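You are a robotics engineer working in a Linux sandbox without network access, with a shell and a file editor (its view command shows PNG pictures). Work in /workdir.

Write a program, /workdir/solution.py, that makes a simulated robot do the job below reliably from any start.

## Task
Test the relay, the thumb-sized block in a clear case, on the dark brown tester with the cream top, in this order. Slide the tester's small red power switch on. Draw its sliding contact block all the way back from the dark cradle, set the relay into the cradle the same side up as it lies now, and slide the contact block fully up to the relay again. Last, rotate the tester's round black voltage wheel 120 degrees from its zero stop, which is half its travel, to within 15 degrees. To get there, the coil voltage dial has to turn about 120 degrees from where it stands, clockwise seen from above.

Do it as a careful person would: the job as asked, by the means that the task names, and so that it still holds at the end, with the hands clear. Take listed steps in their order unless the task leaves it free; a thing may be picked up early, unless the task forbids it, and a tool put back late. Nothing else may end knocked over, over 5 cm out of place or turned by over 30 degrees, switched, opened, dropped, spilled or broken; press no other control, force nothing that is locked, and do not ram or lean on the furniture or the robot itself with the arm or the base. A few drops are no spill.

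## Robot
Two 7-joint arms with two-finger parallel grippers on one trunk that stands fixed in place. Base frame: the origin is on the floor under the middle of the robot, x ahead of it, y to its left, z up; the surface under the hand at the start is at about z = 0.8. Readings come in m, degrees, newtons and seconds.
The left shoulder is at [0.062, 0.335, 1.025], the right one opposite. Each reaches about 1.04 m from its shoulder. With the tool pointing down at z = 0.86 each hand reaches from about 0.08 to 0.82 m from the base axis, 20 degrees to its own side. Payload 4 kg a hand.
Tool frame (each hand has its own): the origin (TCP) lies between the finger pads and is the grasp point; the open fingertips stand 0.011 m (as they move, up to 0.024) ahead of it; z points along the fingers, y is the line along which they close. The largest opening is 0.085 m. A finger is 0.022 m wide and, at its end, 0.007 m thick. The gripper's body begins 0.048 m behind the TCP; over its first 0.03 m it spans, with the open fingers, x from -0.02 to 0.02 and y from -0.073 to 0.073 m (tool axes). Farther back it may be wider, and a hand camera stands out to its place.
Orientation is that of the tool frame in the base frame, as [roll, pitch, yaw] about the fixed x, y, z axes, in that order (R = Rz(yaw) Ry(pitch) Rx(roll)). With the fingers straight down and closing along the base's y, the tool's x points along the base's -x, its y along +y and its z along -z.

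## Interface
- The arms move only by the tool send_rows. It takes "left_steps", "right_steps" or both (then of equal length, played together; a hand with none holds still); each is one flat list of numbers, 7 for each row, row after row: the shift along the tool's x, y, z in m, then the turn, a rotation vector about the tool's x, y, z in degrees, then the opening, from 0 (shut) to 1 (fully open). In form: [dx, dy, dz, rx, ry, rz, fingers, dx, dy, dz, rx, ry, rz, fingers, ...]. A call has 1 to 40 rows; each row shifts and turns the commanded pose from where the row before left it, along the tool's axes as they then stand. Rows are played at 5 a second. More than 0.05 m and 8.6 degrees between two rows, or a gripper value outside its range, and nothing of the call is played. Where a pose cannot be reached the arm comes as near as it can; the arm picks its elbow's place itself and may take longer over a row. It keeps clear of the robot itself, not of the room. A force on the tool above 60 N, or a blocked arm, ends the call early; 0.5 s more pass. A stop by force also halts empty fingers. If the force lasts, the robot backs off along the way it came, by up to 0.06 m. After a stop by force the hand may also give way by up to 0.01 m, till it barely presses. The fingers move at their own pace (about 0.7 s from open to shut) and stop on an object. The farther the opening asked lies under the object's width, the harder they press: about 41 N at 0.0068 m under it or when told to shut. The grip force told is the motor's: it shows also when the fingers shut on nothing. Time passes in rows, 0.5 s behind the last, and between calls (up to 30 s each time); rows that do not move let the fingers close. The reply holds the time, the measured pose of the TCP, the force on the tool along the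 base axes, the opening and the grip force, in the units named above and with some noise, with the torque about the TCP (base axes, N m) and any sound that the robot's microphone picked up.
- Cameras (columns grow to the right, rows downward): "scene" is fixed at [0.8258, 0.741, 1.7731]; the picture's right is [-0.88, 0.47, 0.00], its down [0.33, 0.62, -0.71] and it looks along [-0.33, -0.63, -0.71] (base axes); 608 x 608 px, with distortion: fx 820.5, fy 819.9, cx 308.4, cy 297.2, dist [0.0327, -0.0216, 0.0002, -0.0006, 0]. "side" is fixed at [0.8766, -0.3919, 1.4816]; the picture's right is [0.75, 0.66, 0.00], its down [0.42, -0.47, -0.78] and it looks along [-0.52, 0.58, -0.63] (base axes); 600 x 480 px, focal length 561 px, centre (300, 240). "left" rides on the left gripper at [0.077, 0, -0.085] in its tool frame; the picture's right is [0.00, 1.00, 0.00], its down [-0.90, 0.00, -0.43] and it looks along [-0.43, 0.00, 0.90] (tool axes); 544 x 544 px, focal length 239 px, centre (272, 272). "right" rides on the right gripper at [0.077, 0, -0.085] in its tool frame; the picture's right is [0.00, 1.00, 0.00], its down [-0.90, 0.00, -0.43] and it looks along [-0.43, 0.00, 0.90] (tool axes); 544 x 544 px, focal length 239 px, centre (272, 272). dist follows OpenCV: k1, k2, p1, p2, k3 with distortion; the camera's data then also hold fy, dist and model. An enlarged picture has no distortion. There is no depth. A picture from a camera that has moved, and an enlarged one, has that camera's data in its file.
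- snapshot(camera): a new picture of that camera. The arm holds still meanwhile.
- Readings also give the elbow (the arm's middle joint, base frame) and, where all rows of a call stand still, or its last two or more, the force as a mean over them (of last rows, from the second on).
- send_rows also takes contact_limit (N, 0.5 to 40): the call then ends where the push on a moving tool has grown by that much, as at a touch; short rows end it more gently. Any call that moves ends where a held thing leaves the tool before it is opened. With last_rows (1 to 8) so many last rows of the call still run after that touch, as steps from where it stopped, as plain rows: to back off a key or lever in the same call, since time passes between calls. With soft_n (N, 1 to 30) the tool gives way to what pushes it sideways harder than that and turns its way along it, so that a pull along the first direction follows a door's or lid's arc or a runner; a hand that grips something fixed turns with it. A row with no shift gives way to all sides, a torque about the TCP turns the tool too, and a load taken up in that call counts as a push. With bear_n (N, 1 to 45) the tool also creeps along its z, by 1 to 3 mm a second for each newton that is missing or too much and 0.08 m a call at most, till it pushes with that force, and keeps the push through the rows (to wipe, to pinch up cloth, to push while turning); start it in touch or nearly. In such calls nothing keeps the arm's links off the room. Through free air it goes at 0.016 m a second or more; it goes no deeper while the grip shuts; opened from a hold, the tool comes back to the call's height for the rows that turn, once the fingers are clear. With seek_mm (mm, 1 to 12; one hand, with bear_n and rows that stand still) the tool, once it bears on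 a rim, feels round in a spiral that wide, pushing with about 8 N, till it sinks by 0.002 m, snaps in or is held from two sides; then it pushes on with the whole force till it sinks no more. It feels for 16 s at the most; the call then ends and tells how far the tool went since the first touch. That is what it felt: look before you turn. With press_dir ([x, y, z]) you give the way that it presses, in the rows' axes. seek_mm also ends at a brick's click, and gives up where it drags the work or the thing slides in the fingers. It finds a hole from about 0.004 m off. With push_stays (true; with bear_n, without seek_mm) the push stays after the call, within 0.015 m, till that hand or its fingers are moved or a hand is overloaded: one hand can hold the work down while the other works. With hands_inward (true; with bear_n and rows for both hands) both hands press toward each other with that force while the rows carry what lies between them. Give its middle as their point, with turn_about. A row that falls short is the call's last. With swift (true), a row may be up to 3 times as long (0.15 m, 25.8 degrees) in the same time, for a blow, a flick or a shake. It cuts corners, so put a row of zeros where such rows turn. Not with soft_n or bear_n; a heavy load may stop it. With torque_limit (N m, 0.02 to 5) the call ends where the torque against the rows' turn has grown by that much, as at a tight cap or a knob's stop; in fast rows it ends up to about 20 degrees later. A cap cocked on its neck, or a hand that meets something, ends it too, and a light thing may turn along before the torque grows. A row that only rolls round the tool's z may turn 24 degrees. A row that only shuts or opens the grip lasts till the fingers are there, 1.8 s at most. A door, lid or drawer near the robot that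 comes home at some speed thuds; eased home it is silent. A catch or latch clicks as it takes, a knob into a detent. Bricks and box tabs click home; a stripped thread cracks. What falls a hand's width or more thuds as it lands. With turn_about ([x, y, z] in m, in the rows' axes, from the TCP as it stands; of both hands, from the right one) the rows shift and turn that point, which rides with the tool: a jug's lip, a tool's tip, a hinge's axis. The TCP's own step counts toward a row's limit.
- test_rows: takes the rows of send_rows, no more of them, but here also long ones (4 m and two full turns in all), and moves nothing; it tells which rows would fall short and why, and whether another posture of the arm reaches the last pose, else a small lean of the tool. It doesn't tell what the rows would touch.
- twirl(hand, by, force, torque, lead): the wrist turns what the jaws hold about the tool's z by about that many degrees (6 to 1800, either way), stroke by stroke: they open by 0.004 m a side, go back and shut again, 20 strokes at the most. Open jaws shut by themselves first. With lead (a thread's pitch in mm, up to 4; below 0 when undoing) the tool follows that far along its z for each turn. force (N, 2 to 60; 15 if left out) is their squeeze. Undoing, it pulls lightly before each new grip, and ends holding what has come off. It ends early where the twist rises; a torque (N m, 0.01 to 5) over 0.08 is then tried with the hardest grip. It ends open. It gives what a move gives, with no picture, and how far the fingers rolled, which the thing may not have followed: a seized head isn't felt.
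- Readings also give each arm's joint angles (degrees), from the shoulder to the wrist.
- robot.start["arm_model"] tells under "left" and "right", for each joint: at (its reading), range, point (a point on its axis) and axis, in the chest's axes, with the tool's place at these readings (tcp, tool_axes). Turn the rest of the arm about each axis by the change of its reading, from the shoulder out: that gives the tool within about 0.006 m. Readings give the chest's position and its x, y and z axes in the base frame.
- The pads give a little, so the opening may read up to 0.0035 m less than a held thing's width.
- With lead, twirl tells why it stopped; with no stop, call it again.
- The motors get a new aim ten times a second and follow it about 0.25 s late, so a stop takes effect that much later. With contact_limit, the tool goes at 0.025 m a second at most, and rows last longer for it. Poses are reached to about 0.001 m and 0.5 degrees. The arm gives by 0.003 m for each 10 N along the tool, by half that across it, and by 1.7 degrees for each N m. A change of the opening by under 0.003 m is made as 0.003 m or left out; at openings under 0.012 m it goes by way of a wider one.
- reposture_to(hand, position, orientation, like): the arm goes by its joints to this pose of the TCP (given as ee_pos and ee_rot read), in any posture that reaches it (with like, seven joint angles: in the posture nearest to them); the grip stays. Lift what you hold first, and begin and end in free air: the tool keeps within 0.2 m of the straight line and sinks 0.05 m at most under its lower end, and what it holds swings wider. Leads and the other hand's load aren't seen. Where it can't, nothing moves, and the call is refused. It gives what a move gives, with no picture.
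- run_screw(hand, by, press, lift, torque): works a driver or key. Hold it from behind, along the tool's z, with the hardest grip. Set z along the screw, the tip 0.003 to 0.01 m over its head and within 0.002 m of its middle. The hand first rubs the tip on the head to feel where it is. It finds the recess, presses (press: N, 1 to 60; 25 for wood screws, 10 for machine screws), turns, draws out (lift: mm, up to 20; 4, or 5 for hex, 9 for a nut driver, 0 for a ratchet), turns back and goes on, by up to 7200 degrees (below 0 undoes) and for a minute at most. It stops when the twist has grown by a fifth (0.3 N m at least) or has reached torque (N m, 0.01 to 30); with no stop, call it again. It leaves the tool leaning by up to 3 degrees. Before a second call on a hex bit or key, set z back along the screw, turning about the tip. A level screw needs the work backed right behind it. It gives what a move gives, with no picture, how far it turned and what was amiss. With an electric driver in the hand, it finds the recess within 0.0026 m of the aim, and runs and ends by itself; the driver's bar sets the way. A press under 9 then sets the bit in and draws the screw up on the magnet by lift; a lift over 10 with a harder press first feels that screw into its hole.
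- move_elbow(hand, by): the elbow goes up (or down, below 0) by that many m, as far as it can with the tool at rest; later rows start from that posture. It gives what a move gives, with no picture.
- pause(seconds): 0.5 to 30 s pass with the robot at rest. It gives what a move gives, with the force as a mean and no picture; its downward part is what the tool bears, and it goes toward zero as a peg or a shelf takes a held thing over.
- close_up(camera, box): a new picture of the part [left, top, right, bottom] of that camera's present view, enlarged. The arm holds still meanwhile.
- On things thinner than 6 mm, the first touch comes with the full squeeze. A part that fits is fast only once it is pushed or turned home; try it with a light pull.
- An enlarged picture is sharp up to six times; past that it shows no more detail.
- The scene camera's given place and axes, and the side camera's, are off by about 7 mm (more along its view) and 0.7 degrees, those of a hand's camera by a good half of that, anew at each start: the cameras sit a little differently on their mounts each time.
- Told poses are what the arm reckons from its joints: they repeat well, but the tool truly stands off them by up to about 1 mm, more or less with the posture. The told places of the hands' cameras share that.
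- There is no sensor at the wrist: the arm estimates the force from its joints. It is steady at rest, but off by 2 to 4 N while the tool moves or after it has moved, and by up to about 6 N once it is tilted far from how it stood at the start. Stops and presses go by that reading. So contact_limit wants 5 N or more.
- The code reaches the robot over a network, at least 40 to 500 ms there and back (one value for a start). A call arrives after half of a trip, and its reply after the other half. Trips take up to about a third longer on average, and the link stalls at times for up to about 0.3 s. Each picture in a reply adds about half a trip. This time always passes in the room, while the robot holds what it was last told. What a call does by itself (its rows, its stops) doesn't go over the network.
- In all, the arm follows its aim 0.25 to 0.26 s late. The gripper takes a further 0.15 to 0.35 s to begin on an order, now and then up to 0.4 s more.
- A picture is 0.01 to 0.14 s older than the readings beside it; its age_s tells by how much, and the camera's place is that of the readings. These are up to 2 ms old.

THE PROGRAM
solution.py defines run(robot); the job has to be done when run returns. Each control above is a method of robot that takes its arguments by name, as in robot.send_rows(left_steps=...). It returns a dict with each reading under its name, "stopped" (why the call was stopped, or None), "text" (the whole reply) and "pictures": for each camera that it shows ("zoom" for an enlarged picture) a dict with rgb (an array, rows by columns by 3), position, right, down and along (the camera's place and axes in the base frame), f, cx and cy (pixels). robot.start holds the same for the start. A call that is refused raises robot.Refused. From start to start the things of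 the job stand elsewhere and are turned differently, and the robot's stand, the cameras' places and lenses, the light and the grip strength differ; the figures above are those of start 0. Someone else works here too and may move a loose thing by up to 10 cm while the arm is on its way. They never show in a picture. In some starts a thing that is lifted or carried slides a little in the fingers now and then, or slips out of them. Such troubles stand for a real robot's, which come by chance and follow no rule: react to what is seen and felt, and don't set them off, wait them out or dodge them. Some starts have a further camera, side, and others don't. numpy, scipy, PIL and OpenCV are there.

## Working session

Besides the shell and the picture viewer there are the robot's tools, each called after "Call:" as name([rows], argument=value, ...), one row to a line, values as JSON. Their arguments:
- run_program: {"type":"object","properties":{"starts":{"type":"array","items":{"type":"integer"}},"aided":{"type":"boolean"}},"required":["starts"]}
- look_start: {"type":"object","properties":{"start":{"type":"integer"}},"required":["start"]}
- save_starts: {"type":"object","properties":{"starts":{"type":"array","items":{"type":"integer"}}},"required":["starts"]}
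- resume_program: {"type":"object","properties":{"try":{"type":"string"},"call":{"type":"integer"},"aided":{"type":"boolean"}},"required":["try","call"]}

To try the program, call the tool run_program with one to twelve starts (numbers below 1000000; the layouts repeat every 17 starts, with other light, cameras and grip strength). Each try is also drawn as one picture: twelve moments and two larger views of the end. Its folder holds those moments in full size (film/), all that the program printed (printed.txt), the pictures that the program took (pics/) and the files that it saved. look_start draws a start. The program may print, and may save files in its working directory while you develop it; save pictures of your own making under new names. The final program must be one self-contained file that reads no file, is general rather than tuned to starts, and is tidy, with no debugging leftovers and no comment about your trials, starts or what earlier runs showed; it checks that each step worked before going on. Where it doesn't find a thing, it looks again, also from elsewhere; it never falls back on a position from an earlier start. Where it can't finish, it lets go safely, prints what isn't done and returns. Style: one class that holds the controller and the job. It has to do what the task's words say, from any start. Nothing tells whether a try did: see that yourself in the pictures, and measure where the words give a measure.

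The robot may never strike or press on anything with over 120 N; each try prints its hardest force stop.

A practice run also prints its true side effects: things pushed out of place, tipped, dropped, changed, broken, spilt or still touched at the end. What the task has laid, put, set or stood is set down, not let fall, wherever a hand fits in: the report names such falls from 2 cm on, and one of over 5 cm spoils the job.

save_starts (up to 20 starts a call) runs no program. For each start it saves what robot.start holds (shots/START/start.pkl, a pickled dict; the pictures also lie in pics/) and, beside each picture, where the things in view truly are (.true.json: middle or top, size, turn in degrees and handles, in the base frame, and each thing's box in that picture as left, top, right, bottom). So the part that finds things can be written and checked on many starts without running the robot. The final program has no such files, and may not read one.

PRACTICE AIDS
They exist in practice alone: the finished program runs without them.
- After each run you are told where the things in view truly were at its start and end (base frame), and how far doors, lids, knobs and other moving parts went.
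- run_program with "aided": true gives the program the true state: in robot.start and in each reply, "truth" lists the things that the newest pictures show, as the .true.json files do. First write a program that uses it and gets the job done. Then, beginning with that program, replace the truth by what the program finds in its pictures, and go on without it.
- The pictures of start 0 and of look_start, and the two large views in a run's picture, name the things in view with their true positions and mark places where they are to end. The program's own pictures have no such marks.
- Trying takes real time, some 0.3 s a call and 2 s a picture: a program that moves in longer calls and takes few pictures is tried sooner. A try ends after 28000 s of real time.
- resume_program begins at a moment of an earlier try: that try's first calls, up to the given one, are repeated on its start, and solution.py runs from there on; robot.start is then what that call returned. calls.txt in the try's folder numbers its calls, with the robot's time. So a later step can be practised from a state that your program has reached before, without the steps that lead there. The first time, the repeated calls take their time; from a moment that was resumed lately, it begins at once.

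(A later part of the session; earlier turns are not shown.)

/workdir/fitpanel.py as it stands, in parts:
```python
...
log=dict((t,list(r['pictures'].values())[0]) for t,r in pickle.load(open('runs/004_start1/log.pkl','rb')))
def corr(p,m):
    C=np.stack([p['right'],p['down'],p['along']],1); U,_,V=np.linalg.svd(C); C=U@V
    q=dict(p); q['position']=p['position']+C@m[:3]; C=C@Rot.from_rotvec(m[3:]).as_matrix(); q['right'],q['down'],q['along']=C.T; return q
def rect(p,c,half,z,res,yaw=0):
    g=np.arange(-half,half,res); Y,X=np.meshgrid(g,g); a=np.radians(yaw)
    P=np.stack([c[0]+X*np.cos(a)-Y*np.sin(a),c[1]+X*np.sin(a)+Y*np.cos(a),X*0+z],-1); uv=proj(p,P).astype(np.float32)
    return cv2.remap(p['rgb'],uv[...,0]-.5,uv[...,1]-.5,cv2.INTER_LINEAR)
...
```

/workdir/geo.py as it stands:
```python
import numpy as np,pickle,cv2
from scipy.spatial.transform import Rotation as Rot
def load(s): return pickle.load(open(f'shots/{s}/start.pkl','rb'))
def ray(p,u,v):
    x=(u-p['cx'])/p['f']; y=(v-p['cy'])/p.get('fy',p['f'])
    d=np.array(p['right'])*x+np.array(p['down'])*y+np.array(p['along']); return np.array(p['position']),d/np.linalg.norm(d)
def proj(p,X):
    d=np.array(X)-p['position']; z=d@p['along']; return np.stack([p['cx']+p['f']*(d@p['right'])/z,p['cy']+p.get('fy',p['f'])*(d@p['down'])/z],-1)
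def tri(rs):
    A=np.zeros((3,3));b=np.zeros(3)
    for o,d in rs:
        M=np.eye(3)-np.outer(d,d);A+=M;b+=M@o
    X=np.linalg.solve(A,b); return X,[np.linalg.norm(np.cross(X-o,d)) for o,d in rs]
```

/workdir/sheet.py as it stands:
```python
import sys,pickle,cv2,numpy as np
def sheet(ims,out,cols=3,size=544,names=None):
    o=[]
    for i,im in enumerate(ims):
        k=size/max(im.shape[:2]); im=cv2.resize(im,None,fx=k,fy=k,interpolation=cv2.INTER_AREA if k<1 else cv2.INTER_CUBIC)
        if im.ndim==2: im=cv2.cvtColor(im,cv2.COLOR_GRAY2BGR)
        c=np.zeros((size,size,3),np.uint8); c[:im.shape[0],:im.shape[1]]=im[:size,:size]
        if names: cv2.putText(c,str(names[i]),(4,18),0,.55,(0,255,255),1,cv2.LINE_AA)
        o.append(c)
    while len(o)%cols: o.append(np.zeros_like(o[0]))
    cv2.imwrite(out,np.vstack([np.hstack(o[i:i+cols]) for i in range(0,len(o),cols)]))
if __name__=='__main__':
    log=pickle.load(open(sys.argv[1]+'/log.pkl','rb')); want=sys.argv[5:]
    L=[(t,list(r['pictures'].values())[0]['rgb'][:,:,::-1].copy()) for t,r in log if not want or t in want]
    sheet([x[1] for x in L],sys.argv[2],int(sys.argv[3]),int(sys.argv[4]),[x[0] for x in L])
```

Call:
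run_program(starts=[2], aided=true)

```text
start 2: the program crashed; ended at 50 s after 48 calls; force stops 0; side effects: none; picture: runs/005_start2/film.png
truly, at the start (base frame, m): relay tester power switch middle [0.564, 0.088, 0.845], slid to 0.0 (shut 0.0, open 0.012); contact block middle [0.617, 0.128, 0.855], slid to 0.0195 (shut 0.0, open 0.02); clear relay middle [0.419, -0.161, 0.81], turned 166.0 degrees; relay cradle top [0.588, 0.128, 0.841], turned -90.0 degrees; coil voltage dial middle [0.584, 0.032, 0.846], turned to 0.0 degrees (shut 0.0, open 240.0); chip tester test key middle [0.568, -0.238, 0.84], slid to -0.0 (shut 0.0, open 0.002); test socket lid middle [0.613, -0.244, 0.853], turned to -0.0 degrees (shut 0.0, open 105.0); chip tester power switch middle [0.567, -0.306, 0.845], slid to 0.0 (shut 0.0, open 0.012); chip tester middle [0.595, -0.28, 0.828], turned -90.0 degrees; spare memory chip middle [0.524, -0.118, 0.806], turned -90.0 degrees; spare memory chip middle [0.55, -0.118, 0.806], turned -98.0 degrees; spare memory chip middle [0.576, -0.118, 0.806], turned -82.0 degrees; sprung relay contacts middle [0.606, 0.127, 0.852], slid to -0.0 (shut 0.0, open 0.004); chip tray middle [0.55, -0.09, 0.805], turned -90.0 degrees; window EPROM middle [0.523, -0.068, 0.806], turned -94.0 degrees; window EPROM middle [0.55, -0.068, 0.806], turned -89.0 degrees
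truly, at the end (base frame, m): relay tester power switch middle [0.564, 0.088, 0.845], slid to 0.0 (shut 0.0, open 0.012); contact block middle [0.617, 0.128, 0.855], slid to 0.0195 (shut 0.0, open 0.02); clear relay middle [0.419, -0.161, 0.81], turned 166.0 degrees; relay cradle top [0.588, 0.128, 0.841], turned -90.0 degrees; coil voltage dial middle [0.584, 0.032, 0.846], turned to 0.0 degrees (shut 0.0, open 240.0); chip tester power switch middle [0.567, -0.306, 0.845], slid to 0.0 (shut 0.0, open 0.012); window EPROM middle [0.523, -0.068, 0.806], turned -94.0 degrees; chip tester test key middle [0.568, -0.238, 0.84], slid to -0.0 (shut 0.0, open 0.002); sprung relay contacts middle [0.606, 0.127, 0.852], slid to -0.0 (shut 0.0, open 0.004); window EPROM middle [0.55, -0.068, 0.806], turned -89.0 degrees; spare memory chip middle [0.524, -0.118, 0.806], turned -90.0 degrees; relay tester middle [0.594, 0.08, 0.822], turned -90.0 degrees; chip tray middle [0.55, -0.09, 0.805], turned -90.0 degrees; chip tester middle [0.595, -0.28, 0.828], turned -90.0 degrees; spare memory chip middle [0.55, -0.118, 0.806], turned -98.0 degrees; window EPROM middle [0.577, -0.068, 0.806], turned -94.0 degrees
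truly, parts that move: relay tester power switch slides from 0 (shut) to 12 (open) mm: 0 at the start, 0 to 0 on the way, 0 at the end; contact block slides from 0 (shut) to 20 (open) mm: 19.5 at the start, 19.5 to 19.5 on the way, 19.5 at the end; coil voltage dial turns from 0 (shut) to 240 (open) degrees: 0 at the start, 0 to 0 on the way, 0 at the end; chip tester test key slides from 0 (shut) to 2 (open) mm: -0 at the start, -0 to -0 on the way, -0 at the end; test socket lid turns from 0 (shut) to 105 (open) degrees: -0 at the start, -0 to -0 on the way, -0 at the end; chip tester power switch slides from 0 (shut) to 12 (open) mm: 0 at the start, 0 to 0 on the way, 0 at the end; sprung relay contacts slides from 0 (shut) to 4 (open) mm: -0 at the start, -0 to -0 on the way, -0 at the end; UV eraser start key slides from 0 (shut) to 2 (open) mm: -0 at the start, -0 to -0 on the way, -0 at the end
1.1, -0.7, 0.0] T [0.04, 0.18, 0.06] w 0.0851 0.1 q [9.9, 13.4, -12.0, 100.5, 2.9, 66.3, 67.2] el [0.1559, 0.319, 1.4341] None []
R1 t 39.2 pos [ 0.5293 -0.2455  1.1164] err [ 0.2 -1.  -0.2] rot [179.9, 0.0, -180.0] F [-2.0, -0.1, -1.0] T [-0.14, -0.36, -0.13] w 0.0851 0.1 q [-16.8, 30.2, -51.3, 63.6, 23.1, 95.9, 152.1] el [0.2559, -0.397, 1.3912] None []
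R2 t 40.4 pos [ 0.4992 -0.3004  1.0797] err [ 0.1 -0.4 -0.3] rot [179.9, 0.0, 179.9] F [-0.7, 0.1, -0.9] T [-0.1, -0.15, -0.08] w 0.0851 0.1 q [-29.5, 25.6, -53.0, 77.7, 20.2, 86.4, 158.0] el [0.21, -0.4241, 1.4069] None []
R3 t 43.0 pos [ 0.2998 -0.42    1.0997] err [-0.2  0.  -0.3] rot [179.9, 0.1, 179.9] F [-0.6, -0.2, -0.2] T [-0.02, -0.14, -0.03] w 0.0851 0.1 q [-103.6, 28.4, -117.8, 102.4, 24.8, 91.4, 163.3] el [0.0001, -0.5161, 1.3979] None []
pre t 44.5 pos [0.4296 0.1494 1.0501] err [-0.4 -0.6  0.1] rot [-179.9, 0.0, -90.0] F [-0.3, -0.9, -0.5] T [0.07, 0.11, -0.1] w 0.0851 0.0 q [15.4, 15.1, -13.8, 88.6, 3.7, 76.6, 60.4] el [0.1659, 0.3069, 1.4309] None []
lampview t 47.4 pos [0.4302 0.0801 1.1497] err [ 0.2  0.1 -0.3] rot [179.8, -74.8, -89.8] F [-1.6, 0.8, 2.8] T [0.21, 0.25, -0.01] w 0.0851 0.0 q [-17.8, 18.2, -12.8, 110.6, -71.5, 82.4, 127.6] el [0.182, 0.375, 1.425] None []
RESYNC clock: 49.4
left_ee_pos: [0.3295, 0.0299, 1.15]
left_ee_rot: [-179.4, -74.9, -59.1]
left_contact_force: [-0.8, 2.5, 2.9]
left_wrist_torque: [0.02, 0.49, 0.02]
left_width: 0.0851
left_gripper_force: 0.
lampview t 49.4 pos [0.3295 0.0299 1.15  ] err [59.5 29.9  0. ] rot [-179.4, -74.9, -59.1] F [-0.8, 2.5, 2.9] T [0.02, 0.49, 0.02] w 0.0851 0.1 q [-27.1, -20.8, -30.9, 145.0, -105.6, 60.5, 123.6] el [-0.079, 0.2661, 1.4173] None []
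Traceback (most recent call last):
  File "solution.py", line 74, in run
    b.to(p,yaw+180,75,tag='lampview'); b.snap('left',f'lamp{i}')
    ~~~~^^^^^^^^^^^^^^^^^^^^^^^^^^^^^
  File "solution.py", line 51, in to
    s.last=s.r.send_rows(**{h+'_steps':rows[i:i+280]},**k)
           ~~~~~~~~~~~~~^^^^^^^^^^^^^^^^^^^^^^^^^^^^^^^^^^
Refused: row 1 steps farther than a row can; nothing moved
```

```bash
cd /workdir; head -18 runs/005_start2/printed.txt; python3 sheet.py runs/005_start2 v/a.png 4 480 side scene lamp0 lamp1
```

```text
    a ee-aim [-0.6 -1.  -0.1] [-0.   0.2  0.1] cam [-0.2042  1.0665  0.9676] [0.03 0.06 0.01]
    b ee-aim [-0.9  0.   0. ] [ 0.1 -0.1  0.1] cam [-0.5475  0.4175 -0.2344] [ 0.01  0.17 -0.01]
    c ee-aim [-0.9  0.  -0.1] [0.1 0.  0.1] cam [-0.3989  0.4178 -0.1009] [ 0.01  0.08 -0.01]
    a ee-aim [-0.2  0.5 -0.3] [ 0.1 -0.1  0.1] cam [-0.3474  0.4174 -0.1348] [ 0.02  0.16 -0.06]
    b ee-aim [-0.3  0.3 -0.3] [0.1 0.  0.1] cam [-0.1989  0.4178  0.0991] [ 0.01  0.06 -0.04]
    c ee-aim [-0.3  0.3 -0.3] [0.1 0.  0.1] cam [-0.1989  0.4178  0.0991] [ 0.01  0.06 -0.04]
    a ee-aim [-0.2 -0.3 -0.3] [0.1 0.  0.1] cam [-0.1987  0.5174 -0.101 ] [ 0.03  0.08 -0.04]
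    b ee-aim [-0.3 -0.4 -0.3] [0.1 0.  0.1] cam [-0.2987  0.5178 -0.001 ] [ 0.03  0.08 -0.04]
    c ee-aim [-0.3 -0.4 -0.3] [0.1 0.  0.1] cam [-0.2987  0.5178 -0.001 ] [ 0.02  0.08 -0.04]
    a ee-aim [-0.1 -0.1  0. ] [-0.13 -0.1  -0.09] cam [-1.0857  0.8244 -0.2816] [0.06 0.14 0.01]
    b ee-aim [-0.1 -0.2 -0.1] [-0.13  0.   -0.09] cam [-0.9029  0.924  -0.0548] [0.05 0.12 0.02]
    c ee-aim [-0.1 -0.2  0. ] [-0.13  0.   -0.09] cam [-0.9029  0.924  -0.0548] [0.06 0.11 0.02]
    a ee-aim [ 0.  -0.3  0.6] [ 0.   0.2 -0.2] cam [-0.7018 -0.2347  0.0658] [-0.12  0.08  0.04]
    b ee-aim [-0.1 -0.5  0.1] [ 0.   0.2 -0.1] cam [-0.8013 -0.3675 -0.2345] [-0.11  0.06  0.01]
    c ee-aim [-0.1 -0.5  0.1] [ 0.   0.2 -0.1] cam [-0.8013 -0.3675 -0.2345] [-0.11  0.06  0.01]
    a ee-aim [-0.7  0.2 -0.5] [-0.  -0.1 -0.1] cam [ 0.1518 -0.5651 -0.6348] [-0.09 -0.06  0.04]
    b ee-aim [-0.4  0.2  0. ] [-0.1 -0.1 -0. ] cam [ 0.051  -0.5509 -0.4357] [ 0.01 -0.05  0.04]
    c ee-aim [-0.4  0.2  0. ] [-0.1 -0.1 -0. ] cam [ 0.051  -0.5509 -0.4357] [ 0.01 -0.05  0.04]
```

View /workdir/v/a.png

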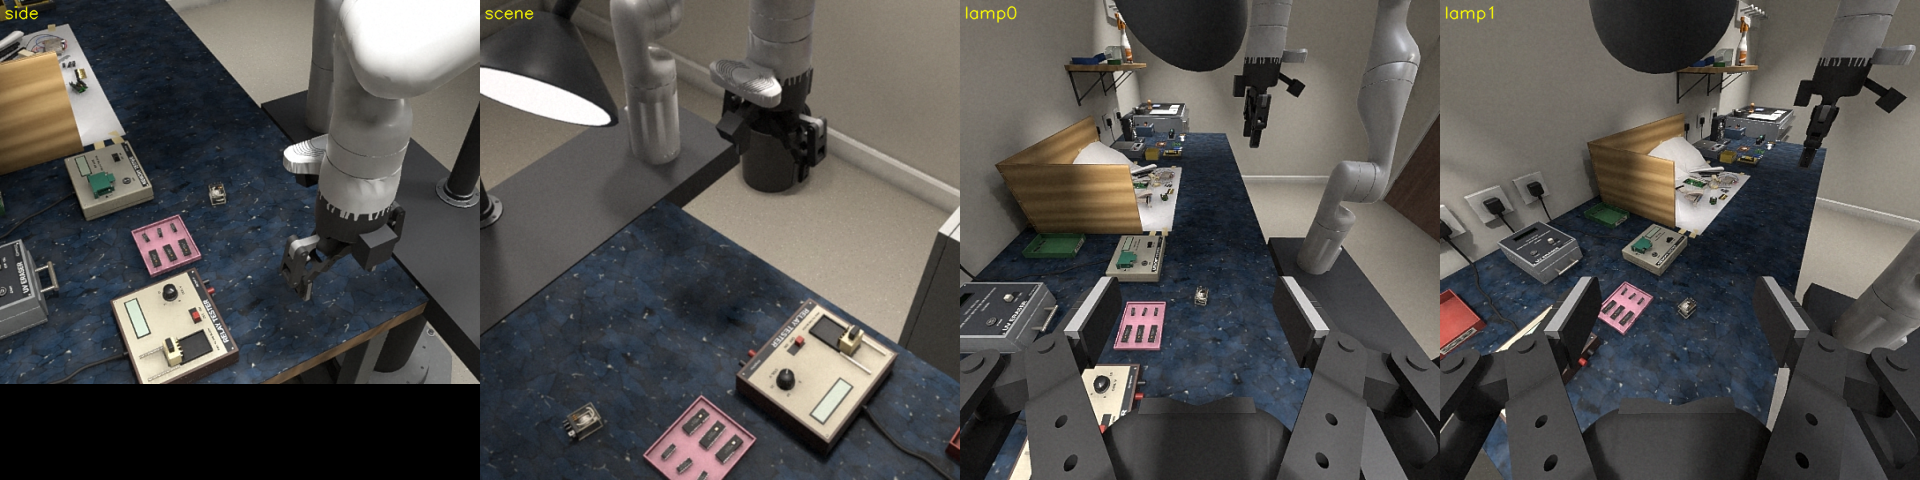

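```bash
cd /workdir; cat > meas.py <<'E'
from fitpanel import *
from sheet import sheet
x=np.load('x.npy'); O=np.array([x[7]-.066,(x[8]+x[9])/2,x[10]])
def box(x0,x1,y0,y1,z): return np.array([[x0,y0,z],[x1,y0,z],[x1,y1,z],[x0,y1,z]])/1000
def circ(cx,cy,r,z): t=np.linspace(0,6.283,40); return np.c_[cx+r*np.cos(t),cy+r*np.sin(t),t*0+z]/1000
M=[box(-41,-31,3,13,12),box(-42,-30,-11,15,.6),box(-37,13,30.5,65.5,6),box(-35,13,32.5,63.5,6),box(-35,13,32.5,63.5,3),box(13,21,40,56,39),box(10,25,33,63,27),circ(-16,-48,12,2),circ(-16,-48,9.5,16),box(32,52,-65,1,1),box(34,50,-63,-1,1)]
ims=[];nm=[]
for n,c,h in [('v0sw',(-.036,.008,.006),.02),('v3z',(-.036,.008,.006),.02),('v2z',(-.036,.008,.006),.02),('v0z',(-.016,-.048,.008),.022),('v3z',(-.016,-.048,.008),.022),('v2z',(-.016,-.048,.008),.022),('v0cr',(0,.048,.015),.045),('v2cr',(0,.048,.015),.045),('v3cr',(0,.048,.015),.045)]:
    p=corr(log.get(n,log['v0z']),x[:6]); u=proj(p,O+c); r=p['f']*h/((O+c-p['position'])@p['along']); k=250/r
    im=cv2.warpAffine(p['rgb'][:,:,::-1].copy(),np.array([[k,0,250-k*(u[0]-.5)-.5],[0,k,250-k*(u[1]-.5)-.5]]),(500,500),flags=cv2.INTER_CUBIC); im=(255*(im/255)**.6).astype(np.uint8)
    for P in M: cv2.polylines(im,[np.round(((proj(p,P+O)-u)*k+249.5)*16).astype(np.int32)],True,(0,255,0),1,cv2.LINE_AA,4)
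    ims.append(im);nm.append(n)
sheet(ims,'v/a.png',3,500,nm)
E
python3 meas.py
```

```text
(no output)
```

View /workdir/v/a.png

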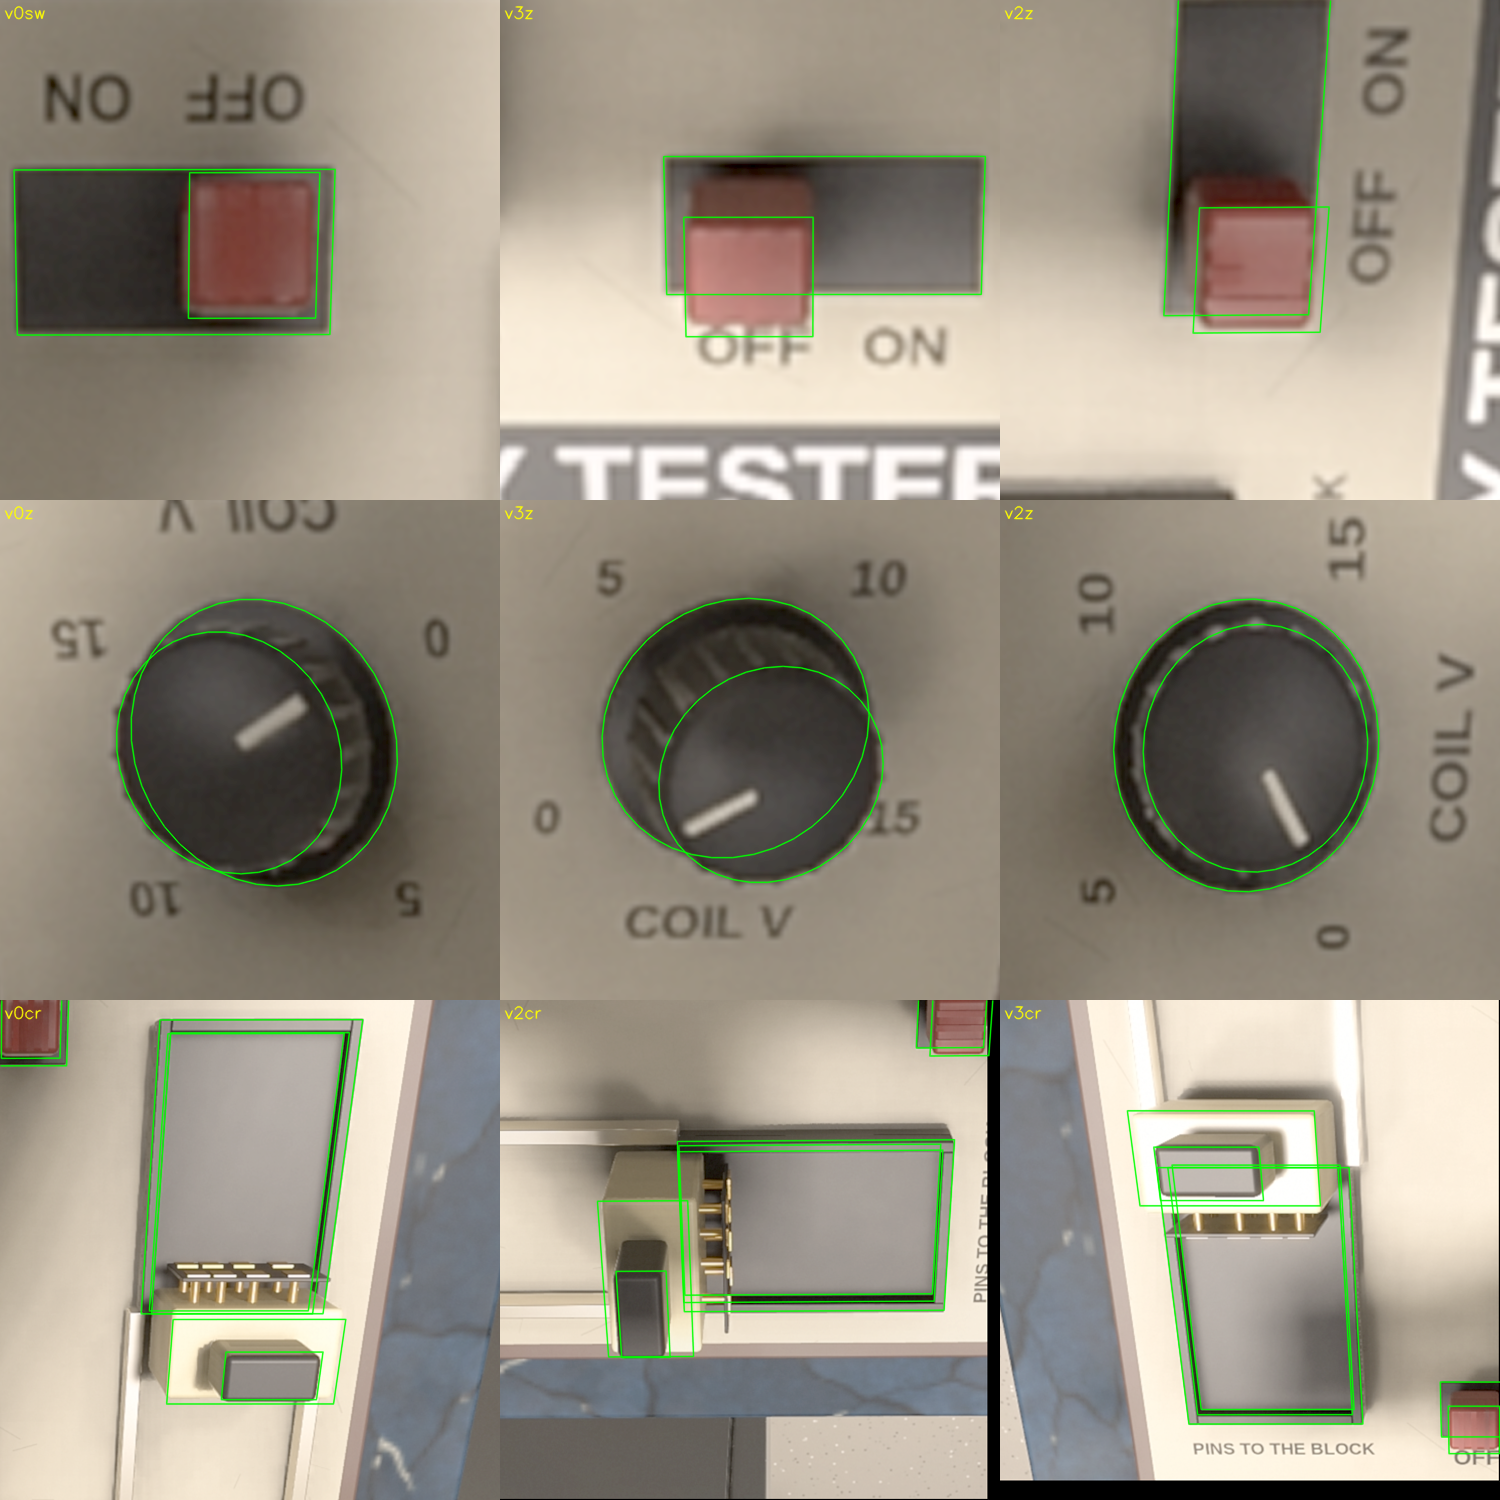

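```bash
cd /workdir; cat > meas2.py <<'E'
from fitpanel import *
from sheet import sheet
x=np.load('x.npy')
lg=dict((t,list(r['pictures'].values())[0]) for t,r in pickle.load(open('runs/002_start1/log.pkl','rb')))
ims=[];nm=[]
for z in [.8208,.8008]:
  for n in ['r0z','r1z','r2z']:
    im=rect(corr(lg[n],x[:6]),(.294,.0475),.025,z,.0001,260)[:,:,::-1].copy(); im=(255*(im/255)**.7).astype(np.uint8)
    for k in range(0,500,50):
      im[k,::4]=(0,255,0); im[::4,k]=(0,255,0); cv2.putText(im,str(k//10-25),(k+2,32),0,.4,(0,255,255)); cv2.putText(im,str(k//10-25),(2,k+12),0,.4,(0,255,255))
    ims.append(im); nm.append(f'{n} {z}')
sheet(ims,'v/a.png',3,500,nm)
E
python3 meas2.py
```

```text
(no output)
```

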